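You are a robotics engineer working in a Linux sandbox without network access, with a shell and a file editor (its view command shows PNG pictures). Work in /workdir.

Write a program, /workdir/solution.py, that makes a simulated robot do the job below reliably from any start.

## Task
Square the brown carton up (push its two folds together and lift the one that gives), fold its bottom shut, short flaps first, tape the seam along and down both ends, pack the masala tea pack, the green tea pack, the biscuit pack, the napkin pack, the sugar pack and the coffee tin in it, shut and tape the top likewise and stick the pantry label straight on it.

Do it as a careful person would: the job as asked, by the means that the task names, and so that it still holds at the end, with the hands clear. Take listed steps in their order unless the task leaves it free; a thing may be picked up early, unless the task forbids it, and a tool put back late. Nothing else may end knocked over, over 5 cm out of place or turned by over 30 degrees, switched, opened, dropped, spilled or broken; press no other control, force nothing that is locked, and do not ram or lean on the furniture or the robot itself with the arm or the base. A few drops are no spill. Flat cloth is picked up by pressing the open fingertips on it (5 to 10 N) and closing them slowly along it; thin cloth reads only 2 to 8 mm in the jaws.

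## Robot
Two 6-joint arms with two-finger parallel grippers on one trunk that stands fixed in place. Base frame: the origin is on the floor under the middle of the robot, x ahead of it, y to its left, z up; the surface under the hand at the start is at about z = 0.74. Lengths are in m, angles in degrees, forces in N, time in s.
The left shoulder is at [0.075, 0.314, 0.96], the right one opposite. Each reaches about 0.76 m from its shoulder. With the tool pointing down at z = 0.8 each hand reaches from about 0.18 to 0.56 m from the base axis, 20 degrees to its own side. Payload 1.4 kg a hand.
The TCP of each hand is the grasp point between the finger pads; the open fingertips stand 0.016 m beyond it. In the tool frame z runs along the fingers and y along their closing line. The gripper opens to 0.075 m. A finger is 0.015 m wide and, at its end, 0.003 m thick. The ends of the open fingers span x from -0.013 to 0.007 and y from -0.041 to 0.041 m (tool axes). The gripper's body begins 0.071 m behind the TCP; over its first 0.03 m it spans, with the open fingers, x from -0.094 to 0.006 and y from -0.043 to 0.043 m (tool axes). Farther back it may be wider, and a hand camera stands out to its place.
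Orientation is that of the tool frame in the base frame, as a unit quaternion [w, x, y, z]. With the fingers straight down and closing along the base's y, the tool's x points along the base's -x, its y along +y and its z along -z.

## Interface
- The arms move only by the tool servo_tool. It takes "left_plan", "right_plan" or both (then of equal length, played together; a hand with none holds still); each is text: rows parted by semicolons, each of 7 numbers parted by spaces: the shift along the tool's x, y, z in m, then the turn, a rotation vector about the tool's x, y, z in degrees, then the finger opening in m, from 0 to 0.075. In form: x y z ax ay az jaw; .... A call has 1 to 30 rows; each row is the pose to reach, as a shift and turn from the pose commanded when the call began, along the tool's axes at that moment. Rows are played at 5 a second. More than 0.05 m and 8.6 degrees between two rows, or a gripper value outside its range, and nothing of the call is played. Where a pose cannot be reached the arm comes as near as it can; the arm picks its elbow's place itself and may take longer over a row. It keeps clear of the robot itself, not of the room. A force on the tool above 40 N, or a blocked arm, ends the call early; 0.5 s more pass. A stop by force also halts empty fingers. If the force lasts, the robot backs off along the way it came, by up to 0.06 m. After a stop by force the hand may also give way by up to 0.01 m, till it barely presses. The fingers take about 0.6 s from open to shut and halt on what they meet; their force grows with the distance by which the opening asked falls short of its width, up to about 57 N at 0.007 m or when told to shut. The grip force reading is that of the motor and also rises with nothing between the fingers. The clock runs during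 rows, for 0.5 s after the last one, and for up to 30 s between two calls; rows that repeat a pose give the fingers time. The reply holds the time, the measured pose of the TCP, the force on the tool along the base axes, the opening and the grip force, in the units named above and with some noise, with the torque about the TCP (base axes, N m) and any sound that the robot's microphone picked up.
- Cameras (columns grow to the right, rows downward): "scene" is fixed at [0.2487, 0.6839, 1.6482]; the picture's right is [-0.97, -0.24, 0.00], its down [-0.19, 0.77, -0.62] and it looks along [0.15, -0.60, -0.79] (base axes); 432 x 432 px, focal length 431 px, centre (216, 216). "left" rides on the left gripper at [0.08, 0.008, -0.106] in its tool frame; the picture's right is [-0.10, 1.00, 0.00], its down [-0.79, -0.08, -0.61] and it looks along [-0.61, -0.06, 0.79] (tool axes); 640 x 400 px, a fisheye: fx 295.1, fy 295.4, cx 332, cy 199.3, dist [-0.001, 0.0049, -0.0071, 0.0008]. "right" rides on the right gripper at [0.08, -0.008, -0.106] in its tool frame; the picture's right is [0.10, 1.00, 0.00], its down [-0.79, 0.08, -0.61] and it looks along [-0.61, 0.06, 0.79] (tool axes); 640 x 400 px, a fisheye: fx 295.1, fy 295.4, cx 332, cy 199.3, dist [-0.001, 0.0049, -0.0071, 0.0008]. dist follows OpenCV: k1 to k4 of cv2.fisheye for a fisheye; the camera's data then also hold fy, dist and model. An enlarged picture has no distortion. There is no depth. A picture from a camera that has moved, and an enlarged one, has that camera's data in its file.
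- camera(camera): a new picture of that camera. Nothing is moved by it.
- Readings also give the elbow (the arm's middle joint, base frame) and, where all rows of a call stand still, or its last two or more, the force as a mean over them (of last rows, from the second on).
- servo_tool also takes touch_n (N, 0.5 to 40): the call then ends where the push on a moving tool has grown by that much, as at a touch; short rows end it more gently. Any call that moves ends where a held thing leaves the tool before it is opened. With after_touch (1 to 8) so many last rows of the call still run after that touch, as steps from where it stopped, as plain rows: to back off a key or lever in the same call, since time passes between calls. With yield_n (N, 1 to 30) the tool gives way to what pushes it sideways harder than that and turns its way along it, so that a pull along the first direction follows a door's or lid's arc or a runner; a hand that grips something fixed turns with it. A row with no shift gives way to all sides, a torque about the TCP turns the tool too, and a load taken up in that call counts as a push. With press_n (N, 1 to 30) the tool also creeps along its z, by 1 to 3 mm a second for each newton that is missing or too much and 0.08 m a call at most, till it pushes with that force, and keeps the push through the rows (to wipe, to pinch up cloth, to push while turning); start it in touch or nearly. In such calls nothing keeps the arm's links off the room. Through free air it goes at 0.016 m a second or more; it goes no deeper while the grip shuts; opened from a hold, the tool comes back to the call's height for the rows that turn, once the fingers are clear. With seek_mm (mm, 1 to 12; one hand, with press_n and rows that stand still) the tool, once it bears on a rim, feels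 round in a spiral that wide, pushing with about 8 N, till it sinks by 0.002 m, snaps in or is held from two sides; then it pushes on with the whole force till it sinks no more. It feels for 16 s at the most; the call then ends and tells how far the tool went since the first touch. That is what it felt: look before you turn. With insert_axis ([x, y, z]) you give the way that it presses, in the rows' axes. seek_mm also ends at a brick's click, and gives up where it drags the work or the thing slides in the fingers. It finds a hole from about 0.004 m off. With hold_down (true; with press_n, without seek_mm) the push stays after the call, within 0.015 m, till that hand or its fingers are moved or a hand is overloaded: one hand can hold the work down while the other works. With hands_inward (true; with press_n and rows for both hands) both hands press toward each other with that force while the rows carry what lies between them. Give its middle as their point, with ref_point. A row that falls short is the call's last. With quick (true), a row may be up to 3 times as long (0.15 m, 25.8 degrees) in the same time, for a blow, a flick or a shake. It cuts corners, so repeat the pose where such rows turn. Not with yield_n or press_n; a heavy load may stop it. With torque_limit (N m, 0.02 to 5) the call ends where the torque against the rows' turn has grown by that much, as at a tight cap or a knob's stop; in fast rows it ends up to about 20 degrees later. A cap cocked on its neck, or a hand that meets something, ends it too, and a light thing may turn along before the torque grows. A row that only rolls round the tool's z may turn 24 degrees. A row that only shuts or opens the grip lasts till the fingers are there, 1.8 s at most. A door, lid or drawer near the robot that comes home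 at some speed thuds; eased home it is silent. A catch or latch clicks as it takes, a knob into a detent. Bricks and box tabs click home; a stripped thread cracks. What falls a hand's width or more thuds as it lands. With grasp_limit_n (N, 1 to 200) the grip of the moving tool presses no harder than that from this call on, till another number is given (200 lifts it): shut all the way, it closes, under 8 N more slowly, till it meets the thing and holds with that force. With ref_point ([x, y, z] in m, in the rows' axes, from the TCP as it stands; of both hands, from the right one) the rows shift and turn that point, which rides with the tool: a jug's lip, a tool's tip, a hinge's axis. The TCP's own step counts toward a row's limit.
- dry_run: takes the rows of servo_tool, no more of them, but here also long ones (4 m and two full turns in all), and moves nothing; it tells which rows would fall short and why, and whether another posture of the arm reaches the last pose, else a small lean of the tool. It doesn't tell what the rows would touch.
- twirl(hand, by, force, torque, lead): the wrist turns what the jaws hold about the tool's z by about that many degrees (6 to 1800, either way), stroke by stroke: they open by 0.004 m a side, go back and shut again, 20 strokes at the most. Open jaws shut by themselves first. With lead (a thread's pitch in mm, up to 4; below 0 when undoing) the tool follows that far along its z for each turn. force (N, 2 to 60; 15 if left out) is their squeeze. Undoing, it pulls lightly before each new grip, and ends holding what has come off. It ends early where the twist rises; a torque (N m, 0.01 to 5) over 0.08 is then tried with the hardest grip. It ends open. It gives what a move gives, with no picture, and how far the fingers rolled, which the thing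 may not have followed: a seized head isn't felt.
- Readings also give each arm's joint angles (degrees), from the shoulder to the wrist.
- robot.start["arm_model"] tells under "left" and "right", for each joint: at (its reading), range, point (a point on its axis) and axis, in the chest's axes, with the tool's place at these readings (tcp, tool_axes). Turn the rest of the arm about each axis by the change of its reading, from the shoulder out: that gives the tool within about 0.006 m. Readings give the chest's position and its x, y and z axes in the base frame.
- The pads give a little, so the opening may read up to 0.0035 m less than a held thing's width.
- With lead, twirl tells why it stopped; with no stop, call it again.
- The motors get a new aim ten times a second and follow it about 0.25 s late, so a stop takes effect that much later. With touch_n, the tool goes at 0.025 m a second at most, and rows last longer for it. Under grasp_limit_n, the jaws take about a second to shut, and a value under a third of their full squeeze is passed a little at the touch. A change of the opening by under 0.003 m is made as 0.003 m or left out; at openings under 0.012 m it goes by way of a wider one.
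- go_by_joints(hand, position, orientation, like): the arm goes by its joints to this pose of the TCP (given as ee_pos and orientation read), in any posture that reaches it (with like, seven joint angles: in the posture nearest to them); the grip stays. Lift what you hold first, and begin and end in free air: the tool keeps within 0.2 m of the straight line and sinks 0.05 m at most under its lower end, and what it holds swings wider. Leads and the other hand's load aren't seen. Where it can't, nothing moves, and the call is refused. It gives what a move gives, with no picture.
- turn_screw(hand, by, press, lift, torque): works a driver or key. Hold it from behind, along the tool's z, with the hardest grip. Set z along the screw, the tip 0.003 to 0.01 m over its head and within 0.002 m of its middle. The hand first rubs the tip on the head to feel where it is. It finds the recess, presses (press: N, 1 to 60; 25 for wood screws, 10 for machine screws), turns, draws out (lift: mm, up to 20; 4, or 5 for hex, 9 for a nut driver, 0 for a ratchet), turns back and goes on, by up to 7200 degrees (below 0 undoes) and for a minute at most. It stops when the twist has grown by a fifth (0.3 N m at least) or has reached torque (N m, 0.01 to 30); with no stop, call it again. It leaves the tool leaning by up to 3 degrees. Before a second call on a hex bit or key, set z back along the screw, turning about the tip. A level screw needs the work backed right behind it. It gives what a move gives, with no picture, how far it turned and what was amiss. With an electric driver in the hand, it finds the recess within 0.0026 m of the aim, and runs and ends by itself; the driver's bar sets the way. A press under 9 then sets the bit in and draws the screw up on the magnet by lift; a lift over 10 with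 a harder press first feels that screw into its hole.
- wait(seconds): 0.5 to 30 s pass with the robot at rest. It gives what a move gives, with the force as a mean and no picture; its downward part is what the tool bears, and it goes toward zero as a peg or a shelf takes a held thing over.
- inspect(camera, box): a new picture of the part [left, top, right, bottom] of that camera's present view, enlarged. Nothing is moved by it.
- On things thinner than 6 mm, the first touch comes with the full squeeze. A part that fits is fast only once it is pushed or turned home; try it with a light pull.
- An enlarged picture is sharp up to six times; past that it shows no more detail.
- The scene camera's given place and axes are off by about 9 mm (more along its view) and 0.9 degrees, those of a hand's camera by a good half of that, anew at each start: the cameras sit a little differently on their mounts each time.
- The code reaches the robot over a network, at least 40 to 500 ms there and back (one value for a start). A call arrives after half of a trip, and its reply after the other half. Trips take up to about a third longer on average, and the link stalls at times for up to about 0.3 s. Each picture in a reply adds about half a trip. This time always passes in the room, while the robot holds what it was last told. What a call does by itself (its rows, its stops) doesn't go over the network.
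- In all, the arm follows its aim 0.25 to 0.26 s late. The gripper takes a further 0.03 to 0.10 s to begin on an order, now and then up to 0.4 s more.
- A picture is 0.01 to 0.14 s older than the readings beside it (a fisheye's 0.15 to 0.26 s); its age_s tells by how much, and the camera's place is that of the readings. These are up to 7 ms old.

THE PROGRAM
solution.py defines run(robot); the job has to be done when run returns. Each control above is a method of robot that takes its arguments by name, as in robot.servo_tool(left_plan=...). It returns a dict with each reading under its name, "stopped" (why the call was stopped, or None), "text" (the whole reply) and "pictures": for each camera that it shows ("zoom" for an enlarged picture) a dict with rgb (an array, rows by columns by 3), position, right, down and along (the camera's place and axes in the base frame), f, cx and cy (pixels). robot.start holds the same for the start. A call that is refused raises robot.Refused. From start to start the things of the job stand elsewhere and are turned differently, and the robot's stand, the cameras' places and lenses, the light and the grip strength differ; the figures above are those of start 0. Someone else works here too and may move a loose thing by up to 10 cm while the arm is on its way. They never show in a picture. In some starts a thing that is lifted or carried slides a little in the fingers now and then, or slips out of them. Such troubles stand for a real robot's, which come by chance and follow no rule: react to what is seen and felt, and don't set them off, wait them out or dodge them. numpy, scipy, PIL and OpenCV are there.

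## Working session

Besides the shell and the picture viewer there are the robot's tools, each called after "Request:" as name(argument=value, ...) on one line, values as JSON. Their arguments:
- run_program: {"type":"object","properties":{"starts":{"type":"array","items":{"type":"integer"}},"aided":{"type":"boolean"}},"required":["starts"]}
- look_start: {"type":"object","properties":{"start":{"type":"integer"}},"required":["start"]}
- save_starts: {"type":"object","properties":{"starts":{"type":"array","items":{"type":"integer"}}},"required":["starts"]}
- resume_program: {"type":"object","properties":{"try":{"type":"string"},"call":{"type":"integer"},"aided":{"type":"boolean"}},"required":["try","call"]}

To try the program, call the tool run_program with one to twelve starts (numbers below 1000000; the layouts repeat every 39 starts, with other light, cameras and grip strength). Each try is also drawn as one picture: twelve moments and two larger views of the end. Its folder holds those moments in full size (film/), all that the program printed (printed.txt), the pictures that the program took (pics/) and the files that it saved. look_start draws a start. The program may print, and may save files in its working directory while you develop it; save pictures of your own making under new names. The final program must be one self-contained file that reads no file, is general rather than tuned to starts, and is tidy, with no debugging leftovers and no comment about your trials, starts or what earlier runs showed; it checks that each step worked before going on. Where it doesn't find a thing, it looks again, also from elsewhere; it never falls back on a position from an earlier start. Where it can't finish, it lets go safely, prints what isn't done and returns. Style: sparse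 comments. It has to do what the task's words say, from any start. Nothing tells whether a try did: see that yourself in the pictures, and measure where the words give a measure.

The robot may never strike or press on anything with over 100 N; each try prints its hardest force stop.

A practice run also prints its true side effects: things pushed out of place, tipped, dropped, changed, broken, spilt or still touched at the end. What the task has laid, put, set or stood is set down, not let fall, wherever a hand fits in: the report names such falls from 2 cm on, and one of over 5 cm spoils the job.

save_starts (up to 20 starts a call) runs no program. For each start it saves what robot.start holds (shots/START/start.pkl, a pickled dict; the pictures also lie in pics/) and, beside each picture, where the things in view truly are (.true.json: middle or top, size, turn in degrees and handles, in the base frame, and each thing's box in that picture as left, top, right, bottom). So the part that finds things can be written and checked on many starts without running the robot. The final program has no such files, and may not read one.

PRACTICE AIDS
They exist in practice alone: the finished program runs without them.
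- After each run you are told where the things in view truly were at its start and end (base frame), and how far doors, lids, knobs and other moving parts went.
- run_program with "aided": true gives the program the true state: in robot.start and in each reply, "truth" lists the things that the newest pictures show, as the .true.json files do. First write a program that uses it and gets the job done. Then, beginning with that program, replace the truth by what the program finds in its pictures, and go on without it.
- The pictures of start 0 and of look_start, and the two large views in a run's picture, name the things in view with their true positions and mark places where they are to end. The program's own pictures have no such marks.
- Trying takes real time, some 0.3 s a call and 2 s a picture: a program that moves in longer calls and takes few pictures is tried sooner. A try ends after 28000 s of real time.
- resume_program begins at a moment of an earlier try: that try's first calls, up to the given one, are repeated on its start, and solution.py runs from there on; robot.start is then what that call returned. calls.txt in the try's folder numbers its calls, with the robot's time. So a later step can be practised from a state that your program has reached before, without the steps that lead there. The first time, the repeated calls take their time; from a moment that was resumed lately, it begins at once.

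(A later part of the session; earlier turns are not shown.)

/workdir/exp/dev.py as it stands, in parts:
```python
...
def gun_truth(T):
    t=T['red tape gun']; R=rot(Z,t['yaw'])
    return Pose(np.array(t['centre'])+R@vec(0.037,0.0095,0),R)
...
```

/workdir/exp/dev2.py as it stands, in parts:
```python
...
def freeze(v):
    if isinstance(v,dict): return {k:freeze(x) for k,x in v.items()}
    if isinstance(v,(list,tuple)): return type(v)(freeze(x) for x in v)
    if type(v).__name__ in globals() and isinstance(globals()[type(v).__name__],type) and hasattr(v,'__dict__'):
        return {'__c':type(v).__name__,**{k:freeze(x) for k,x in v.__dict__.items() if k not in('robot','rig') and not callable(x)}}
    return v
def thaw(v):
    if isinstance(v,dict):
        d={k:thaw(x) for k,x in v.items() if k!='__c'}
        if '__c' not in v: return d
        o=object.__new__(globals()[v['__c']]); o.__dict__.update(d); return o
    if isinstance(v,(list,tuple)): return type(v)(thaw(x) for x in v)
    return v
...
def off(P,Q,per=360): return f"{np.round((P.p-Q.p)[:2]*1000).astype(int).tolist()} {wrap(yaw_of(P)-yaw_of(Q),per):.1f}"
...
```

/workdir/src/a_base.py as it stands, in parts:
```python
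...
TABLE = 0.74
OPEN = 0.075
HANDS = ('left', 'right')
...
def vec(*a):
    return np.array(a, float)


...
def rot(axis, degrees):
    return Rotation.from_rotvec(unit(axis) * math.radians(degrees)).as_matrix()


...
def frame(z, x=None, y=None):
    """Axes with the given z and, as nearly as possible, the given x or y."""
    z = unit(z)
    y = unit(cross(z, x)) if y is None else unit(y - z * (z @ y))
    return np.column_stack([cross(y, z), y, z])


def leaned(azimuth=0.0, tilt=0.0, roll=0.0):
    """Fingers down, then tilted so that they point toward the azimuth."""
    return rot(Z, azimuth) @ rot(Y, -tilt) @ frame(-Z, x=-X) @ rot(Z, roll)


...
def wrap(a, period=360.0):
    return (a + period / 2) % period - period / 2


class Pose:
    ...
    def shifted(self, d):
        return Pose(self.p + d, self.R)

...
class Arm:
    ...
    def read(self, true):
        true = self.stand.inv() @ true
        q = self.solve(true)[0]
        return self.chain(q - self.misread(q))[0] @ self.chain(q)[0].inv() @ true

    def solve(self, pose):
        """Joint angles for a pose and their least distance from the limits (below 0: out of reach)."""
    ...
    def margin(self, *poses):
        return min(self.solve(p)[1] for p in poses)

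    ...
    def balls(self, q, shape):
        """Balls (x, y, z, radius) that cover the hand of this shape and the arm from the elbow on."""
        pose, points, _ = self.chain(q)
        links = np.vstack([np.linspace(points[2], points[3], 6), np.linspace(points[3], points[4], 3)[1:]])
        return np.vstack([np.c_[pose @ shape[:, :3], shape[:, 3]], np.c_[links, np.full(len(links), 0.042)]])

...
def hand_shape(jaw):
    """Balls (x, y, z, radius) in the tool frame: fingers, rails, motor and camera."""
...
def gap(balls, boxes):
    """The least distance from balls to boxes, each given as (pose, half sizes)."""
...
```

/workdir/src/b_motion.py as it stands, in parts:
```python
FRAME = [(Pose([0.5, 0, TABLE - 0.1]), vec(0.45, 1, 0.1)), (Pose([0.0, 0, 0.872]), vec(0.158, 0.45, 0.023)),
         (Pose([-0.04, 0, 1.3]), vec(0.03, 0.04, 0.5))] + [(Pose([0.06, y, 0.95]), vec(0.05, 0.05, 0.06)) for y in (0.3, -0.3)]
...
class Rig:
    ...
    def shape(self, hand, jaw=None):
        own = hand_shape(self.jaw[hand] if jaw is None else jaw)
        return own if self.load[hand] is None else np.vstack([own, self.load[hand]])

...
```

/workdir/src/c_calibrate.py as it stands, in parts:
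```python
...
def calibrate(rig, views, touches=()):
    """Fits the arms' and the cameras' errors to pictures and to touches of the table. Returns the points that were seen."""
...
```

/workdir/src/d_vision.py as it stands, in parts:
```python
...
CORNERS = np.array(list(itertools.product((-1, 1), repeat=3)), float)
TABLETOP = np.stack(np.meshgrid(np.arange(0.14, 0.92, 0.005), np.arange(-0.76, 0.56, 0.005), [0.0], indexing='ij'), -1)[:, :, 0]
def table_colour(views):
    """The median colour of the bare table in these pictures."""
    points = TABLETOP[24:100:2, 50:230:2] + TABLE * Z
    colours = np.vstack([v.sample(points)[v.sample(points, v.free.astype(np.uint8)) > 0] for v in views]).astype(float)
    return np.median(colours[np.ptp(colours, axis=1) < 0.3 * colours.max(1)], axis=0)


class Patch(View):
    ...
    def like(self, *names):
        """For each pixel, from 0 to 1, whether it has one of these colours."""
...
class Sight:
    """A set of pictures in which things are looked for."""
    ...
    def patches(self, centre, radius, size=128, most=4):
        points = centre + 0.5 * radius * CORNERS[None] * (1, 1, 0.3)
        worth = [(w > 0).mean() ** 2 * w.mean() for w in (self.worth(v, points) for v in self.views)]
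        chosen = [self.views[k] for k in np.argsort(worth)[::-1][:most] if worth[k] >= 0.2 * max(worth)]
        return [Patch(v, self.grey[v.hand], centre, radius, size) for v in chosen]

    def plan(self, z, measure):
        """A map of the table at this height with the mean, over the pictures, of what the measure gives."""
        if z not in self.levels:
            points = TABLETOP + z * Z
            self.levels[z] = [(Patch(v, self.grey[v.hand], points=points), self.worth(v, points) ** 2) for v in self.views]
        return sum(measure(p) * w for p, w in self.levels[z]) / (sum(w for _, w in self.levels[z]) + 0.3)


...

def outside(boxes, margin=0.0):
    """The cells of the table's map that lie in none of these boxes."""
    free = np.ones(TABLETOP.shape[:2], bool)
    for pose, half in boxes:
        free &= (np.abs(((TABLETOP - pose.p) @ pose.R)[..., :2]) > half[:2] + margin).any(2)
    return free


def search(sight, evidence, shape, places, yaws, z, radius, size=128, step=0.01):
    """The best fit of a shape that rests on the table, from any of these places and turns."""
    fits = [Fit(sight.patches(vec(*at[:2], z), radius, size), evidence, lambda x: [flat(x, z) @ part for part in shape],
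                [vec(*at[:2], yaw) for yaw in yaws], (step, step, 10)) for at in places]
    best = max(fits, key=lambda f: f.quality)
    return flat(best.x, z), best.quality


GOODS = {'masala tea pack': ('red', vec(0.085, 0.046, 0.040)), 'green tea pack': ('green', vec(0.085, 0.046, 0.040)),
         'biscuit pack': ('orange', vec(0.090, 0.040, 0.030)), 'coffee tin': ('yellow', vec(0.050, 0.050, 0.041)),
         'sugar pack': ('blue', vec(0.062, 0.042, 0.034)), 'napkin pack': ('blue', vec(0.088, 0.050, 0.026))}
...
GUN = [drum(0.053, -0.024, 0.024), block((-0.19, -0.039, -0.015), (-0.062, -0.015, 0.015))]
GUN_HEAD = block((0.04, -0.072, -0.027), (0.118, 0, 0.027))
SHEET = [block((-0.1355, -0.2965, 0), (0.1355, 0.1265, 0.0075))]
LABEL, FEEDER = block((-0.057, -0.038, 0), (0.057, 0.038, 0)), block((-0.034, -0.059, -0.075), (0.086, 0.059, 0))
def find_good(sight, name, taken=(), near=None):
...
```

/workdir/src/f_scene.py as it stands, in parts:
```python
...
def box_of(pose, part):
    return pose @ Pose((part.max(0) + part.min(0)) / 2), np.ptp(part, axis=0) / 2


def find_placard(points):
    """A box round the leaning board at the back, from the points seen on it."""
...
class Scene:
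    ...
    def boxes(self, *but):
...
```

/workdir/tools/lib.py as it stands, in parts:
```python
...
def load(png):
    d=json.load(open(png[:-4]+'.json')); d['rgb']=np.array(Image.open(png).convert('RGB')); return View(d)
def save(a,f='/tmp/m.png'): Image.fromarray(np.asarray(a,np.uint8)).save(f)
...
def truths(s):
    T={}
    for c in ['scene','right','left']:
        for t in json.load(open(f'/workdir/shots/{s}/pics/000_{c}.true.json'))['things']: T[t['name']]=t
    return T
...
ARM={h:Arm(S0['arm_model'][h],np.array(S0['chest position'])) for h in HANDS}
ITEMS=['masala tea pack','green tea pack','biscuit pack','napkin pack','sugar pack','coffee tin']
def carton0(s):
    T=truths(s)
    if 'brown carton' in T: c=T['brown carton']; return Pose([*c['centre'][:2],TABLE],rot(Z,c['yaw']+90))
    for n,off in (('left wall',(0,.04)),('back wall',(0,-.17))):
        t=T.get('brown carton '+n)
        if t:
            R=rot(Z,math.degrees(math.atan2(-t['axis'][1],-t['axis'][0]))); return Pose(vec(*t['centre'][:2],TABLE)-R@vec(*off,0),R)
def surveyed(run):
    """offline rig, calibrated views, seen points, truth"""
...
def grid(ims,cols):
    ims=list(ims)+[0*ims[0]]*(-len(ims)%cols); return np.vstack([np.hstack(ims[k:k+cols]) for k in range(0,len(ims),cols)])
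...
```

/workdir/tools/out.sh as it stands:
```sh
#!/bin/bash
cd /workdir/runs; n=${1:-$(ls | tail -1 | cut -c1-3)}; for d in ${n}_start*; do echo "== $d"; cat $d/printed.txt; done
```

```bash
cd /workdir && for e in 14 15 22 23 24; do echo "#### e$e"; cat exp/e$e.py; done
```

```text
#### e14
def run(robot):
    g = Rig(robot)
    C=carton_pose(truth(robot.start))[0]; C=Pose([*C.p[:2],TABLE],rot(Z,math.degrees(math.atan2(C.R[1,0],C.R[0,0]))))
    square(g,C)
    g.move(left=Pose([0.33,0.2,0.98],down()),right=Pose([0.33,-0.36,0.98],down()))
    print(cstate(truth(robot.camera(camera='scene'))))
#### e15
def flap_grip(K,beta,psi,flip,s=0.055):
    """K: crease frame (x away from the robot, y along the crease); beta: raise of the flap"""
    R=K.R@rot(Y,beta); z=R@rot(Z,psi)@X
    return Pose(K.p-s*R[:,0],frame(z,y=flip*R[:,2]))
def run(robot):
    g = Rig(robot)
    T=truth(robot.camera(camera='scene')); P,th=carton_pose(T); W=wall_frames(th)
    K0=Pose(P@(W['back'][0]-0.0505*X),rot(Z,math.degrees(math.atan2(P.R[1,0],P.R[0,0]))))
    E=K0@vec(-0.085,0,0); b0=30
    Ka=Pose(E+0.085*(K0.R@rot(Y,b0))[:,0],K0.R)
    top=Pose([0.34,K0.p[1],TABLE+0.27],K0.R)
    best=max((g.arm[h].margin(flap_grip(Ka,b0,psi,f,0.11),flap_grip(top,80,psi,f)),h,psi,f) for h in HANDS for psi in (-20,0,20) for f in (1,-1)); print(best)
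    _,h,psi,f=best
    G=lambda K,b,s=0.055: flap_grip(K,b,psi,f,s)
    mv=lambda *w,**k: must(g,**{h:list(w)},**k)
    def rp(tag,cam=None):
        T=truth(robot.camera(camera=cam) if cam else g.last); print(tag,np.round(g.force(h),1).tolist(),g.width(h),np.round(1000*(g.pose(h).p-g.cmd[h].p)).tolist(),cstate(T))
    mv((G(Ka,b0,0.12).shifted(0.05*Z),0.06),G(Ka,b0,0.12),G(Ka,b0)); rp('in',h)
    up=Ka.shifted(0.025*Z)
    mv((G(up,b0),0.01),0.0,0.0,grasp_limit_n=25); rp('shut','scene')
    for t in (0.33,0.67,1):
        mv(G(up.toward(top,t),b0+(80-b0)*t),speed=0.08); rp(f'{t}')
    g.look('scene')
    mv(G(top,90)); rp('90')
    g.last=robot.wait(seconds=2); rp('wait')
    for dx,z,b in ((0.0,0.25,90),(0.03,0.235,90),(0.06,0.215,85),(0.09,0.186,85)):
        mv(G(Pose([top.p[0]+dx,top.p[1],TABLE+z],K0.R),b),speed=0.05); rp('dn')
    mv(0.03,0.03); rp('open','scene')
#### e22
def tip_on(hinge,out,R,a,r=0.064):
    up, face = cosd(a) * Z - sind(a) * out, sind(a) * Z + cosd(a) * out
    p = FINGERS[:6] @ R.T; touch = hinge + r * up + CARD / 2 * face
    return Pose(touch - p[(p @ face).argmin()], R), touch, face
def pair(g,C,plan,end,steps,hold=0):
    def at(h,a,F=0,lift=0):
        side,R,sh=plan[h]; K,out,_=C.hinge(side); e=C.pose.R[:,0 if side in('left','right') else 1]
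        P,t,f=tip_on(K+sh*e+lift*Z,out,R,a); return g.arm[h].braced(P,[(t,F*(f if a>90 else Z))])
    print({h:[round(g.arm[h].margin(at(h,a,F,l))) for a,F,l in ((-20,0,0.04),(0,3,0),(end,5,0))] for h in HANDS},
      [round(gap_between(*[g.arm[h].balls(g.arm[h].solve(at(h,a))[0],hand_shape(0)) for h in HANDS]),3) for a in (0,60,end)])
    return at
def run(robot):
    g = Rig(robot); g.home=HOME
    C=true_carton(truth(robot.camera(camera='scene'))); print(C.pose,C.skew,C.flaps)
    plan={h:(h,rot(Y,-12)@rot(X,-s*30)@frame(-Z,x=s*Y),0.0) for h,s in (('left',1),('right',-1))}
    at=pair(g,C,plan,135,0)
    for h in HANDS: g.travel(h,at(h,30),C.boxes(),jaw=0)
    both=lambda *w,**k: must(g,**{h:[at(h,*x) for x in w] for h in HANDS},speed=0.06)
    both((55,0)); rp(g,55,'left')
    for end in (90,115,140):
        both((end-20,4),(end,5)); rp(g,end); both((end-25,0),(end-50,0),(45,0)); rp(g,'rest')
    both((90,3),(120,4),(140,6)); rp(g,140); g.last=robot.wait(seconds=15); rp(g,'held'); both((115,0),(90,0),(45,0)); rp(g,'rest')
    both((20,0,0.03)); g.last=robot.wait(seconds=10); rp(g,'later','scene')
#### e23
def run(robot):
    g = Rig(robot); g.home=HOME
    C=true_carton(truth(robot.camera(camera='scene'))); print(C.pose,round(C.skew),C.flaps)
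    crease_flap(g,C,'near','left'); crease_flap(g,C,'far','right')
    press_flaps(g,C,('near','far'),94,10)
    g.travel('right',HOME['right'],C.boxes()); g.travel('left',HOME['left'],C.boxes())
    C=true_carton(truth(robot.camera(camera='scene')),C); print(C.pose,round(C.skew),C.flaps)
#### e24
def run(robot):
    g = Rig(robot); g.home=HOME
    T=truth(robot.camera(camera='scene')); C=true_carton(T); C.flaps=dict(near=53,far=53,left=92,right=92)
    G=gun_truth(T); P=G@gun_grip(20,1,z=-0.008)
    g.travel('right',P.shifted(0.07*Z),C.boxes(),jaw=0.06)
    must(g,right=[P,P,0.0,0.0,0.0],grasp_limit_n=200); G2=Pose(G.p,rot(Z,30)@G.R); P2=G2@gun_grip(20,1,z=-0.008)
    must(g,right=[P.shifted(0.004*Z),P2.shifted(0.004*Z),P2,0.06,0.06,P2.shifted(0.07*Z)],speed=0.08)
    G2=gun_truth(gstate(g,'right')); Q=G2@gun_grip(25,-1,x=-0.083,z=-0.008)
    gb=[(G2@Pose([-0.037,-0.0095,0]),vec(.155,.063,.03))]
    g.travel('right',Q.shifted(0.06*Z),C.boxes()+gb); must(g,right=[Q,Q]); must(g,right=[0.0,0.0,0.0]); inhand(g,'grip','right')
    must(g,right=[Q.shifted(vec(-0.03,0.02,0.12))]*2,speed=0.08); grip=inhand(g,'lift')
    g.mem['grip']=grip; g.mem['C']=C.pose
    O=C.pose
    R=O.R@rot(Y,-10)@rot(X,-45)@frame(-Z,x=Y)
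    def hold(z,jaw,F): p=O@vec(0,0.075,z); return g.arm['left'].braced(Pose(p-R@vec(0.007,0,0.016),R),[(p,F*Z)]),jaw
    R=O.R@rot(X,-45)@frame(-Z,x=Y)
    g.travel('left',hold(0.075,OPEN,0)[0],C.boxes(),jaw=OPEN)
    must(g,left=[hold(0.04,OPEN,2),hold(0.02,OPEN,8),hold(0.003,OPEN,12),hold(0.003,0.045,13)],speed=0.05); rp(g,'hold','scene')
    g.look('left')
    t=O.R[:,1]
    for b in (-60,-50,-30,0): print(b,[round(g.arm['right'].margin(gun_cmd(g,gun_at(O@vec(0,s,h),t,b),grip))) for s,h in ((-0.17,-0.05),(-0.14,-0.05),(-0.14,0.015),(0,0.015),(0.14,0.015))])
    for b in (30,50,70,90): print(b,[round(g.arm['right'].margin(gun_cmd(g,gun_at(O@vec(0,s,h),t,b),grip))) for s,h in ((-0.14,0.015),(0,0.015),(0.14,0.015),(0.14,-0.05))])
    must(g,right=g.cmd['right'])
```

```bash
cd /workdir && for e in 30 33 34 35; do echo "#### e$e"; cat exp/e$e.py; done; tools/out.sh 075
```

```text
#### e30
def shove(g,C,goal,F=4):
    RR={}
    def at(h,O,gap_,F=0):
        s=1 if h=='left' else -1; out=s*O.R[:,1]
        p=O@vec(0,s*(LONG/2+CARD/2+gap_),-0.045)
        R=O.R@C.pose.R.T@RR[h]
        return g.arm[h].braced(against(p,out,R),[(p,F*out)]) if F else against(p,out,R)
    for h in HANDS:
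        def sc(R):
            RR[h]=R; return min(ease(g,h,at(h,O,0),Carton(O,0,C.flaps).boxes()) for O in (C.pose,goal))-8*R[:,2]@C.pose.R[:,1]*(1 if h=='left' else -1)
        RR[h]=max(LEANS[LEANS[:,:,2]@C.pose.R[:,1]*(1 if h=='left' else -1)<-0.3],key=sc); print(np.round(RR[h],2).tolist())
        print(h,[round(g.arm[h].margin(at(h,O,0,F))) for O in (C.pose,goal)])
        g.travel(h,at(h,C.pose,0.02),C.boxes(),jaw=0.0)
    must(g,**{h:[at(h,C.pose,0),at(h,C.pose,0,F)] for h in HANDS},speed=0.04); rp(g,'sq','scene')
    must(g,**{h:[at(h,C.pose.toward(goal,t),0,F) for t in np.linspace(0,1,8)] for h in HANDS},speed=0.05); rp(g,'moved')
    must(g,**{h:[at(h,goal,0),at(h,goal,0.025)] for h in HANDS},speed=0.05); return rp(g,'free','scene')
def run(robot):
    g = Rig(robot); g.home=HOME
    T=truth(robot.camera(camera='scene')); C=true_carton(T); C.flaps=dict(near=53,far=53,left=92,right=92)
    C=true_carton(shove(g,C,Pose([0.44,-0.13,C.pose.p[2]],rot(Z,20))),C)
    G=gun_truth(T); P=G@gun_grip(20,1,z=-0.008)
    g.travel('right',P.shifted(0.07*Z),C.boxes(),jaw=0.06)
    must(g,right=[P,P,0.0,0.0,0.0],grasp_limit_n=200); G2=Pose(G.p,rot(Z,30)@G.R); P2=G2@gun_grip(20,1,z=-0.008)
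    must(g,right=[P.shifted(0.004*Z),P2.shifted(0.004*Z),P2,0.06,0.06,P2.shifted(0.07*Z)],speed=0.08)
    G2=gun_truth(gstate(g,'right')); Q=G2@gun_grip(25,-1,x=-0.083,z=-0.008)
    gb=[(G2@Pose([-0.037,-0.0095,0]),vec(.155,.063,.03))]
    g.travel('right',Q.shifted(0.06*Z),C.boxes()+gb); must(g,right=[Q,Q]); must(g,right=[0.0,0.0,0.0]); inhand(g,'grip','right')
    must(g,right=[Q.shifted(vec(-0.03,0.02,0.12))]*2,speed=0.08); grip=inhand(g,'lift')
    g.mem['grip']=grip; g.mem['C']=C.pose
    O=C.pose
    R=O.R@rot(X,-45)@frame(-Z,x=Y)
    def hold(z,jaw,F): p=O@vec(0,0.075,z); return g.arm['left'].braced(Pose(p-R@vec(0.007,0,0.016),R),[(p,F*Z)]),jaw
    g.travel('left',hold(0.075,OPEN,0)[0],C.boxes(),jaw=OPEN)
    must(g,left=[hold(0.04,OPEN,2),hold(0.02,OPEN,8),hold(0.003,OPEN,12),hold(0.003,0.045,13)],speed=0.05); T=rp(g,'hold','scene')
    g.mem['C']=true_carton(T).pose
    must(g,right=g.cmd['right'])
#### e33
def run(robot):
    g = Rig(robot); A=Taper(g); O=A.O; t=A.t
    W=-0.1405; H=0.015
    P=g.cmd['right']; goal=A.at(W-0.04,-0.05,-30); g.look('right')
    qb=g.arm['right'].solve(goal)[0]
    must(g,right=P.shifted(0.08*Z),speed=0.08); qa=g.arm['right'].solve(g.cmd['right'])[0]
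    must(g,right=[g.arm['right'].chain(qa+(qb-qa)*u)[0] for u in (0.25,0.5,0.75,1)],speed=0.08,spin=20); inhand(g,'')
    tstate(g,'near','scene')
    A.go('n2',(W-0.015,-0.045,-30)); A.go('touch',(W,-0.045,-30,1,-t),free=(1,0,1))
    A.go('press',(W,-0.045,-30,7,-t),free=(1,0,1)); y0=A.roller()[1]
    for h in np.arange(-0.015,0.05,0.008):
        A.go('up',(W,h,-28,6,-t),free=(1,0,0))
        if A.roller()[1]>y0+0.008: break
    r=A.roller(); A.fix[2]=r[2]-H+0.003
    A.go('down',(r[1],H,-22,4),(-0.10,H,-15,8),free=(1,0,0))
    A.go('mid',(-0.04,H,-10,8),free=(1,1,0))
    L=g.pose('left'); must(g,left=[L.shifted(0.03*Z)],speed=0.05)
    g.travel('left',Pose([0.45,0.3,1.0],rot(Z,-20)@rot(Y,-15)@rot(X,-50)@frame(-Z,x=Y)),[(O@Pose([0,0,-0.09]),vec(.087,.127,.09))]); tstate(g,'left away','scene')
    A.go('lift',(-0.04,H,-10,0),(-0.04,H+0.03,-10)); A.go('hop',(0.07,H+0.03,0)); A.go('touch',(0.07,H,0,1),free=(1,1,0)); A.go('down',(0.07,H,0,8),free=(1,1,0))
    A.go('pre',(0.10,H,0,8),free=(1,1,0)); A.go('edge',(0.125,H,-10,5),(0.14,H-0.012,-15,2),free=(0,0,0));  A.go('drop',(0.145,H-0.03,-15,0),free=(0,0,0))
    A.go('off',(0.16,0.0,-10),(0.16,0.04,-10))
    A.go('back',(0.05,0.08,0),(-0.2,0.06,-45),(-0.22,-0.05,-50),speed=0.08);  zoom(g,'scene',O@vec(0,0,-0.02),0.17)
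    must(g,right=g.cmd['right'])
#### e34
def run(robot):
    g = Rig(robot); grip=g.mem['grip']; arm=g.arm['right']
    G=Pose([0.50,-0.56,0.769],rot(Z,40)); Q=G@grip
    qa,qb=(arm.solve(p)[0] for p in (g.cmd['right'],gun_cmd(g,G.shifted(0.12*Z),grip)))
    must(g,right=[arm.chain(qa+(qb-qa)*u)[0] for u in (0.25,0.5,0.75,1)],speed=0.08,spin=20); grip=inhand(g,'','right')
    must(g,right=[gun_cmd(g,G.shifted(0.02*Z),grip),G@grip],speed=0.04); inhand(g,'down')
    must(g,right=[0.06,0.06,g.cmd['right'].shifted(0.1*Z)],speed=0.08); gstate(g,'right')
    T=truth(robot.camera(camera='scene')); C=true_carton(T); C.flaps=dict.fromkeys(SIDES,90)
    L=Pose([0.734,-0.294,0.815],rot(Z,-23))
    R=L.R@frame(vec(1,0,-0.15),y=Z)
    for k in (1,-1):
        R=L.R@frame(vec(1,0,-0.15),y=k*Z); print(k,arm.solve(Pose(L@vec(-0.1,0,0),R)))
    R=L.R@frame(vec(1,0,-0.15),y=Z)
    g.travel('right',Pose(L@vec(-0.11,0,0.0),R),C.boxes(),jaw=0.04); show(g,'',['right'])
    zoom(g,'right',L.p,0.09); zoom(g,'scene',L.p,0.09)
    print({k:v for k,v in truth(robot.camera(camera='scene')).items() if 'label' in k})
    must(g,right=g.cmd['right'])
#### e35
def lstate(g,tag,cam=None):
    t=truth(g.robot.camera(camera=cam) if cam else g.last).get('pantry label')
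    print(tag,t and (t['centre'],t['yaw'],t['tilt'],t['size'],np.round(g.pose('right').inv()@t['centre'],3).tolist()),np.round(g.force('right')),g.width('right'),[v for k,v in g.last.items() if 'sound' in k or 'heard' in k],g.ended)
def run(robot):
    g = Rig(robot)
    L=Pose([0.734,-0.294,0.815],rot(Z,-23))
    R=L.R@rot(Y,20)@frame(X,y=Z)
    at=lambda x,z: Pose(L@vec(x,0,z)-R@vec(-0.003,0,0.016),R)
    must(g,right=[(at(-0.08,0.004),0.025),at(-0.042,0.002),at(-0.042,0.002)],speed=0.04); lstate(g,'at','scene'); zoom(g,'right',L@vec(-0.05,0,0),0.05)
    must(g,right=[0.0,0.0,0.0]); lstate(g,'shut'); zoom(g,'right',L@vec(-0.05,0,0),0.05)
    g.move(right=[at(-0.07,0.012)],speed=0.03); lstate(g,'pull1'); zoom(g,'right',L@vec(-0.05,0,0),0.08)
    g.move(right=[at(-0.15,0.04)],speed=0.03); lstate(g,'pull2'); zoom(g,'right',L@vec(-0.1,0,0.03),0.08)
    g.move(right=[at(-0.15,0.13)],speed=0.06); lstate(g,'up'); zoom(g,'right',L@vec(-0.1,0,0.11),0.08); zoom(g,'scene',L@vec(-0.1,0,0.11),0.1)
    must(g,right=g.cmd['right'])
== 075_start1
Traceback (most recent call last):
  File "solution.py", line 1263, in run
    S=Scene(g, views, points); scene_errors(S,g.robot.T)
  File "solution.py", line 863, in __init__
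    self.goods[name] = self.sure(name, find_good(sight, name, self.boxes()))
                       ~~~~~~~~~^^^^^^^^^^^^^^^^^^^^^^^^^^^^^^^^^^^^^^^^^^^^
  File "solution.py", line 870, in sure
    raise Failed(f'the {name} was not found')
<run_path>.Failed: the masala tea pack was not found
== 075_start22
label [-21, -2] 0.1 | gun [-16, -3] -0.0 | sheet [-12, 2] -0.3 | mas [-12, 0] -0.1 | gre [-11, -2] -0.6 | bis [-13, -1] -1.8 | cof [-12, -3] 0.0 | sug [-10, -3] -3.5 | nap [-13, -1] -7.6
[('l', [394, 304, -2]), ('l', [577, 159, -5]), ('l', [601, 399, -5]), ('r', [313, -366, -1]), ('r', [539, -42, -3]), ('r', [595, -340, -4])]
label [-17, -4] 0.3 | gun [-16, -2] 0.0 | sheet [-9, 0] -0.6 | mas [-11, 0] -0.2 | gre [-10, -1] -1.2 | bis [-11, -2] -2.2 | cof [-9, -2] -0.0 | sug [-11, -2] -0.1 | nap [-14, 1] -11.7
[('l', [395, 304, 1]), ('l', [579, 159, -1]), ('l', [602, 399, 0]), ('r', [295, -360, 1]), ('r', [540, -42, 0]), ('r', [596, -339, -1])]
[stock call 94 t=144 real 94]
== 075_start26
Traceback (most recent call last):
  File "solution.py", line 1263, in run
    S=Scene(g, views, points); scene_errors(S,g.robot.T)
  File "solution.py", line 863, in __init__
    self.goods[name] = self.sure(name, find_good(sight, name, self.boxes()))
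                       ~~~~~~~~~^^^^^^^^^^^^^^^^^^^^^^^^^^^^^^^^^^^^^^^^^^^^
  File "solution.py", line 870, in sure
    raise Failed(f'the {name} was not found')
<run_path>.Failed: the coffee tin was not found
== 075_start9
label [-22, -9] -1.8 | gun [-25, -4] -0.2 | sheet [-17, -8] -0.7 | mas [-12, -5] -1.5 | gre [-10, -3] -0.8 | bis [-11, -8] -0.4 | cof [-18, -9] 0.0 | sug [-10, -7] -0.3 | nap [-14, -8] 0.9
[('l', [335, 302, -1]), ('l', [421, -78, -3]), ('l', [581, 296, -5]), ('r', [260, -537, 0]), ('r', [460, -41, -6]), ('r', [599, -446, -7])]
Traceback (most recent call last):
  File "solution.py", line 1267, in run
    S=Scene(g, views + more, calibrate(g, views + more, touches)); scene_errors(S,g.robot.T); tz()
  File "solution.py", line 863, in __init__
    self.goods[name] = self.sure(name, find_good(sight, name, self.boxes()))
                       ~~~~~~~~~^^^^^^^^^^^^^^^^^^^^^^^^^^^^^^^^^^^^^^^^^^^^
  File "solution.py", line 870, in sure
    raise Failed(f'the {name} was not found')
<run_path>.Failed: the green tea pack was not found
```

View /workdir/start0/pics/000_scene.png

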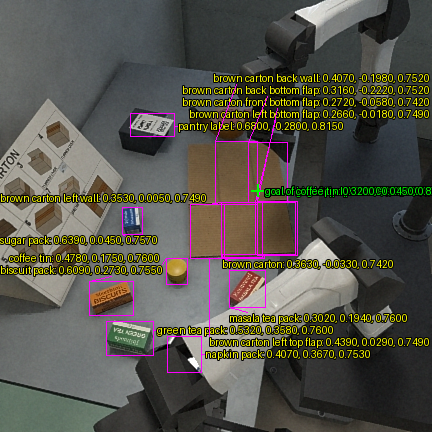

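```bash
cd /workdir && rm -f runs/074_start*/calib.pkl && cat > /tmp/t1.py <<'E'
import sys,time; sys.path.insert(0,'/workdir/tools')
from lib import *
g,views,touches,T=thaw(pickle.load(open('runs/075_start9/stock.pkl','rb')))
pts=calibrate(g,views,touches)
pl=find_placard(pts); print(pl)
S=Sight(g,views)
print('masked frac',1-outside(pl,0.008).mean())
for n in GOODS:
    r=find_good(S,n,pl); print(n,off(r[0],Pose(T[n]['centre'],rot(Z,T[n]['yaw'])),180),round(r[1],2),T[n]['centre'])
g,views,pts,T=surveyed('074_start1'); g.grey={h:table_colour([v for v in views if v.hand==h]) for h in HANDS}
pl=find_placard(pts); print(pl);S=Sight(g,views)
for n in GOODS:
    r=find_good(S,n,pl); print(n,off(r[0],Pose(T[n]['centre'],rot(Z,T[n]['yaw'])),180),round(r[1],2),T[n]['centre'])
E
python /tmp/t1.py
```

```text
[([0.7253, 0.0875, 0.8447] x[0.86, -0.02, -0.5] z[0.5, 0.0, 0.87], array([0.05 , 0.225, 0.15 ]))]
masked frac 0.060848873348873345
masala tea pack [-11, -5] -1.3 0.96 [0.397, 0.137, 0.76]
green tea pack [215, 203] 58.1 0.1 [0.26, 0.286, 0.76]
biscuit pack [-5, -6] 0.7 0.8 [0.516, 0.257, 0.755]
coffee tin [63, -37] 65.0 0.65 [0.45, -0.068, 0.76]
sugar pack [-9, -6] -3.5 0.9 [0.391, 0.209, 0.757]
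napkin pack [-10, -9] -1.0 0.71 [0.491, 0.026, 0.753]
[([0.8715, 0.1078, 0.843] x[0.86, 0.03, -0.51] z[0.51, 0.0, 0.86], array([0.05 , 0.225, 0.15 ]))]
masala tea pack [149, -601] 30.8 0.58 [0.377, 0.191, 0.76]
green tea pack [-11, -2] -2.6 0.88 [0.52, 0.388, 0.76]
biscuit pack [-15, -4] -2.1 0.78 [0.589, 0.2, 0.755]
coffee tin [-17, -3] -57.6 0.94 [0.691, 0.03, 0.76]
sugar pack [-17, -1] -1.0 0.85 [0.664, -0.095, 0.757]
napkin pack [458, -567] -43.5 0.19 [0.385, 0.294, 0.753]
```

```bash
cd /workdir && cat > /tmp/t1.py <<'E'
import sys,time; sys.path.insert(0,'/workdir/tools')
from lib import *
def plans(S,cols):
    return np.hstack([np.clip(S.plan(TABLE+0.03,lambda p:p.like(c))*255,0,255)[...,None].repeat(3,2) for c in cols]+[np.clip(S.plan(TABLE+0.03,lambda p:p.rgb.transpose(2,0,1)).transpose(1,2,0),0,255)])
g,views,touches,T=thaw(pickle.load(open('runs/075_start9/stock.pkl','rb')))
pts=calibrate(g,views,touches); S=Sight(g,views)
a=plans(S,['green','red','yellow']); pa=[cv2.resize(p.rgb,(132,132)) for p in S.patches(vec(*T['green tea pack']['centre']),0.085,96,8)]
g,views,pts,T=surveyed('074_start1'); g.grey={h:table_colour([v for v in views if v.hand==h]) for h in HANDS};S=Sight(g,views)
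b=plans(S,['green','red','yellow']); pb=[cv2.resize(p.rgb,(132,132)) for p in S.patches(vec(*T['masala tea pack']['centre']),0.085,96,8)]
pad=lambda p: np.hstack((p+[0*p[0]]*8)[:8])
save(np.vstack([a,pad(pa),b,pad(pb)]))
E
python /tmp/t1.py
```

```text
(no output)
```

View /tmp/m.png

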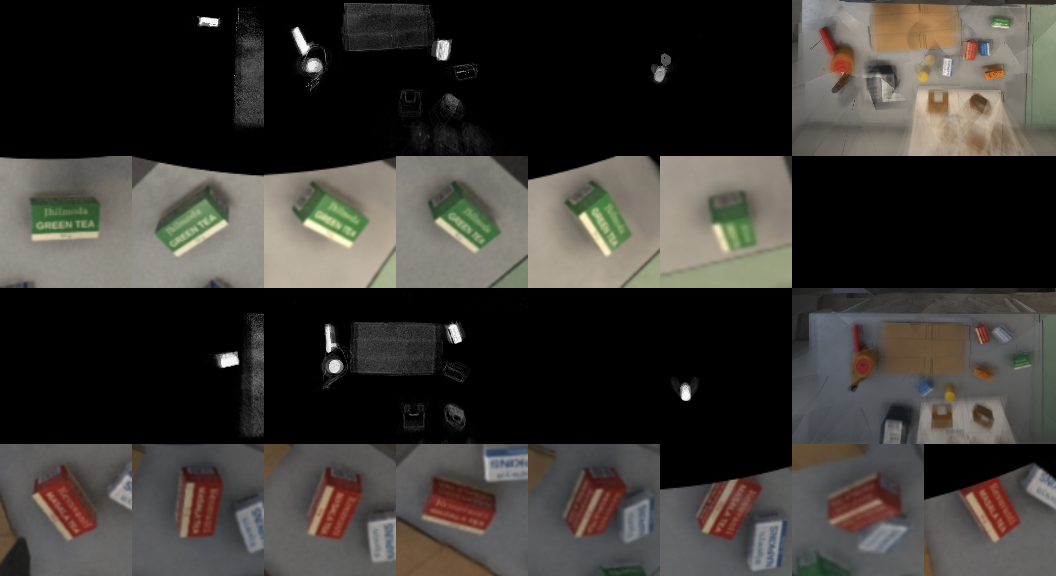

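```bash
cd /workdir && python - <<'E'
import re
s=open('src/d_vision.py').read()
old=s[s.index('def outside('):s.index('def search(')]
new='''def outside(boxes, margin=0.0):
    """The cells of the table's map that lie under none of these boxes."""
    taken = np.zeros(TABLETOP.shape[:2], np.uint8)
    for pose, half in boxes:
        cells = (pose @ (CORNERS * (half + margin)) - TABLETOP[0, 0])[:, 1::-1] / 0.005
        cv2.fillConvexPoly(taken, cv2.convexHull(np.round(cells * 8).astype(np.int32)), 1, shift=3)
    return taken == 0


'''
open('src/d_vision.py','w').write(s.replace(old,new))
E
cat > /tmp/t2.py <<'E'
import sys,time; sys.path.insert(0,'/workdir/tools')
from lib import *
import collections
print(collections.Counter(n for s in range(39) for n in truths(s)))
T=truths(0)
for n in T:
    if 'carton' not in n: print(n,{k:v for k,v in T[n].items() if k not in('box','name')})
ims=[]
for s in range(39):
    T=truths(s); im=np.full((170,270,3),255,np.uint8)
    def box(P,h,c):
        p=(P@(CORNERS*h))[:,:2]; cv2.fillConvexPoly(im,cv2.convexHull(np.c_[(0.55-p[:,1])*200,(0.95-p[:,0])*200].astype(np.int32)),c)
    C=carton0(s)
    if C is not None: box(*box_of(C,SHEET[0]),(200,160,100))
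    for n,c in zip(ITEMS,[(200,0,0),(0,150,0),(255,130,0),(120,180,255),(0,0,200),(220,200,0)]):
        if n in T: box(Pose(T[n]['centre'],rot(Z,T[n]['yaw'])),GOODS[n][1]/2,c)
    if 'red tape gun' in T:
        for part in GUN+[GUN_HEAD]: box(*box_of(gun_truth(T),part),(255,0,150))
    if 'pantry label' in T:
        t=T['pantry label']; box(*box_of(Pose(t['centre'],rot(Z,wrap(t['yaw']+90,180))),FEEDER),(0,0,0))
    cv2.circle(im,(110,int((0.95-.39)*200)),33,(0,0,0)); cv2.rectangle(im,(110-33,int((0.95-.39-.135)*200)),(110+76,int((0.95-.39+.135)*200)),(90,90,90))
    cv2.putText(im,str(s),(3,14),0,.5,(0,0,0)); im[-1]=0; im[:,-1]=0; ims.append(im[10:,10:250])
save(grid(ims,6))
E
python /tmp/t2.py
```

```text
Counter({'masala tea pack': 39, 'brown carton inside': 39, 'green tea pack': 39, 'biscuit pack': 39, 'napkin pack': 39, 'sugar pack': 39, 'coffee tin': 39, 'pantry label': 39, 'brown carton front bottom flap': 38, 'brown carton left wall': 38, 'brown carton back bottom flap': 38, 'brown carton back wall': 38, 'brown carton': 37, 'brown carton left bottom flap': 36, 'brown carton left top flap': 28, 'brown carton front top flap': 27, 'brown carton right bottom flap': 12, 'brown carton back top flap': 8, 'brown carton right wall': 5, 'fuse carrier': 3, 'parts board': 2, 'red tape gun': 1, 'cover plate': 1})
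masala tea pack {'centre': [0.302, 0.194, 0.76], 'size': [0.085, 0.046, 0.04], 'yaw': -112.0, 'tilt': 0, 'foot_top_z': [0.74, 0.78]}
green tea pack {'centre': [0.532, 0.358, 0.76], 'size': [0.085, 0.046, 0.04], 'yaw': -1.0, 'tilt': 0, 'foot_top_z': [0.74, 0.78]}
biscuit pack {'centre': [0.609, 0.273, 0.755], 'size': [0.09, 0.04, 0.03], 'yaw': -144.0, 'tilt': 0, 'foot_top_z': [0.74, 0.77]}
napkin pack {'centre': [0.407, 0.367, 0.753], 'size': [0.088, 0.05, 0.026], 'yaw': 167.0, 'tilt': 0, 'foot_top_z': [0.74, 0.766]}
sugar pack {'centre': [0.639, 0.045, 0.757], 'size': [0.062, 0.042, 0.034], 'yaw': -67.0, 'tilt': 0, 'foot_top_z': [0.74, 0.774]}
coffee tin {'centre': [0.478, 0.175, 0.76], 'size': [0.05, 0.05, 0.041], 'yaw': 41.0, 'tilt': 0, 'foot_top_z': [0.74, 0.781]}
pantry label {'centre': [0.68, -0.28, 0.815], 'size': [0.076, 0.114, 0.0], 'yaw': -96.0, 'tilt': 0, 'foot_top_z': [0.814, 0.816]}
fuse carrier {'centre': [0.343, 0.8, 0.765], 'size': [0.016, 0.016, 0.038], 'yaw': 180.0, 'tilt': 0, 'foot_top_z': [0.746, 0.784]}
```

View /tmp/m.png

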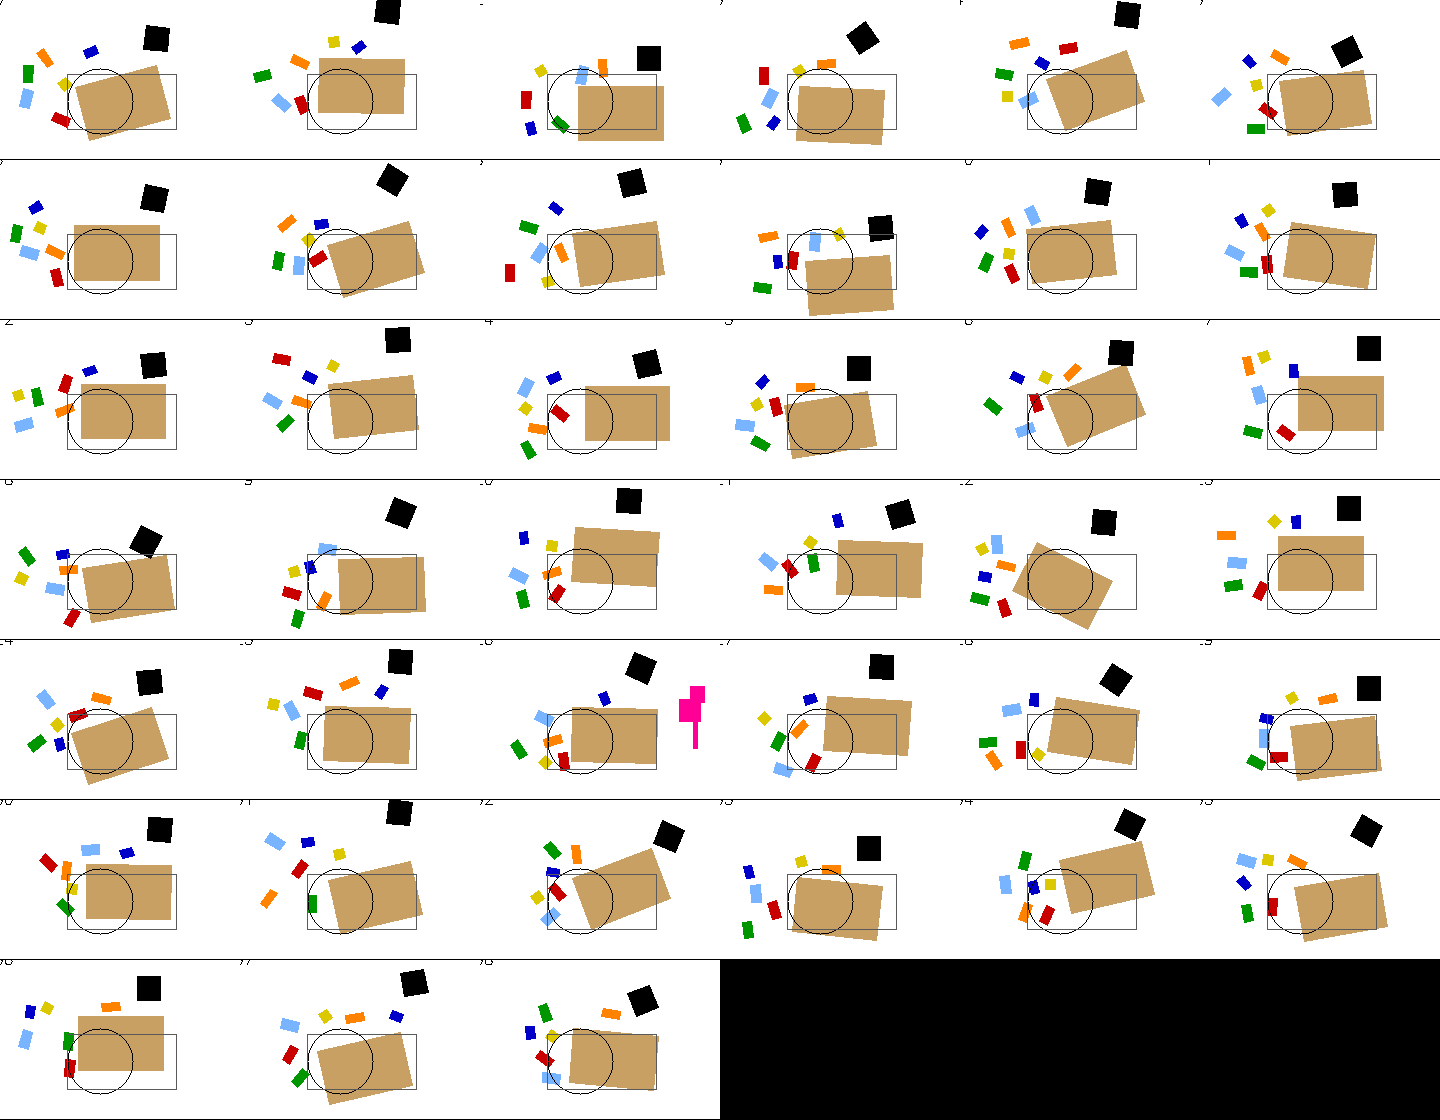

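```bash
cd /workdir && cat > /tmp/t3.py <<'E'
import sys,time; sys.path.insert(0,'/workdir/tools')
from lib import *
a=ARM['left']; print(a.base,a.upper,a.fore,a.link,a.wrist,a.lo,a.hi)
for t in (0,10,20,30,40,50):
    print(t,max(r for r in np.arange(.2,.9,.005) if a.margin(Pose([.075+r,.314,.765],leaned(0,t)),Pose([.075+r,.314,.825],leaned(0,t)))>4).round(3),end='; ')
print()
import collections
cnt=collections.Counter()
for s in range(39):
    T=truths(s); C=carton0(s); P={n:Pose(T[n]['centre'],rot(Z,T[n]['yaw'])) for n in GOODS}
    t=T['pantry label']; fixed=[box_of(Pose(t['centre'],rot(Z,wrap(t['yaw']+90,180))),FEEDER),box_of(C,SHEET[0])]
    for n in GOODS:
        size=GOODS[n][1]; boxes=fixed+[(P[m],GOODS[m][1]/2) for m in GOODS if m!=n]; shape=hand_shape(min(OPEN,size[1]+.02)); best=None
        for lean in (0,10,-10,20,-20,30,-30):
          for tilt in (0,10,-10,20,-20,30,-30,40,-40,50,-50):
            for yaw in (range(0,360,30) if 'tin' in n else (0,180)):
              for h in HANDS:
                R=P[n].R@rot(Z,yaw)@rot(X,lean)@rot(Y,tilt)@frame(-Z,x=-X); G=Pose(P[n].p+(size[2]/2-.018)*Z-R@vec(-.003,0,.012),R)
                if best or ARM[h].margin(G,G.shifted(.05*Z))<4: continue
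                b=ARM[h].balls(ARM[h].solve(G)[0],shape)
                if gap(b,boxes)>.006 and gap(b[18:],FRAME)>.006 and b[:18,2].min()>TABLE+.002: best=(abs(lean),abs(tilt),h)
        cnt[best and best[0]]+=1
        if not best or best[0]>0: print(s,n,P[n].p[:2],T[n]['yaw'],best)
print(cnt)
E
python /tmp/t3.py
```

```text
[0.06 0.3  0.96] 0.26397943101688803 0.25224862735008097 0.07399441031390011 [-0.044  0.    -0.166] [-148.  -88.    2.  -88.    2. -118.] [173. 118. 175.  88. 178. 118.]
0 0.46; 10 0.5; 20 0.545; 30 0.585; 40 0.63; 50 0.665; 
1 sugar pack [ 0.664 -0.095] 129.0 None
2 napkin pack [ 0.523 -0.012] -11.0 None
3 biscuit pack [ 0.581 -0.032] -87.0 None
4 masala tea pack [ 0.657 -0.043] -82.0 None
4 biscuit pack [0.684 0.202] -77.0 None
4 sugar pack [0.583 0.088] -120.0 (10, 0, 'left')
5 biscuit pack [0.611 0.1  ] 61.0 None
6 sugar pack [0.662 0.322] 121.0 None
8 sugar pack [0.658 0.12 ] 50.0 None
10 napkin pack [0.624 0.136] 24.0 None
12 sugar pack [0.645 0.05 ] -71.0 None
13 masala tea pack [0.703 0.291] -98.0 None
13 sugar pack [0.613 0.148] 62.0 (10, 10, 'left')
16 biscuit pack [ 0.639 -0.062] 135.0 None
16 sugar pack [0.611 0.214] 65.0 (10, 0, 'left')
19 green tea pack [0.205 0.211] -16.0 (10, 50, 'right')
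21 sugar pack [ 0.696 -0.09 ] -169.0 None
23 biscuit pack [0.624 0.366] 90.0 (10, 0, 'left')
23 sugar pack [0.689 0.019] -178.0 None
24 biscuit pack [ 0.606 -0.008] -105.0 None
24 napkin pack [0.601 0.271] -141.0 None
25 masala tea pack [0.633 0.135] -105.0 (20, 0, 'left')
25 biscuit pack [ 0.683 -0.046] -68.0 None
29 biscuit pack [ 0.604 -0.139] 102.0 (10, 0, 'right')
30 sugar pack [ 0.633 -0.135] -76.0 None
30 napkin pack [0.65  0.047] 94.0 None
31 sugar pack [0.688 0.161] 96.0 None
31 napkin pack [0.691 0.325] 59.0 None
32 green tea pack [0.648 0.138] -138.0 (10, 40, 'left')
36 biscuit pack [ 0.665 -0.056] -86.0 None
37 biscuit pack [ 0.611 -0.076] -81.0 None
38 biscuit pack [ 0.631 -0.157] 80.0 None
Counter({0: 202, None: 24, 10: 7, 20: 1})
```

```bash
cd /workdir && cat >> tools/lib.py <<'E'
def stocked(run):
    """offline rig, calibrated views, points, truth from either kind of survey"""
    f=f'/workdir/runs/{run}/stocked.pkl'
    if os.path.exists(f): return thaw(pickle.load(open(f,'rb')))
    if os.path.exists(f'/workdir/runs/{run}/stock.pkl'):
        g,views,touches,T=thaw(pickle.load(open(f'/workdir/runs/{run}/stock.pkl','rb'))); pts=calibrate(g,views,touches)
    else:
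        g,views,pts,T=surveyed(run); g.grey={h:table_colour([v for v in views if v.hand==h]) for h in HANDS}
    pickle.dump(freeze((g,views,pts,T)),open(f,'wb')); return g,views,pts,T
E
cat > /tmp/t4.py <<'E'
import sys,time; sys.path.insert(0,'/workdir/tools')
from lib import *
ims=[]
for r in ['074_start0','074_start1','074_start2','074_start3','075_start9','075_start22']:
    g,views,pts,T=stocked(r); S=Sight(g,views[:14])
    a=np.clip(S.plan(TABLE,lambda p:p.rgb.transpose(2,0,1)).transpose(1,2,0),0,255)
    b=S.plan(TABLE,lambda p:p.like('grey')*(1-p.white)*np.clip((p.light+.45)/.15,0,1))
    ims+=[a,(b*255)[...,None].repeat(3,2)]
save(grid(ims,4))
E
python /tmp/t4.py
```

```text
(no output)
```

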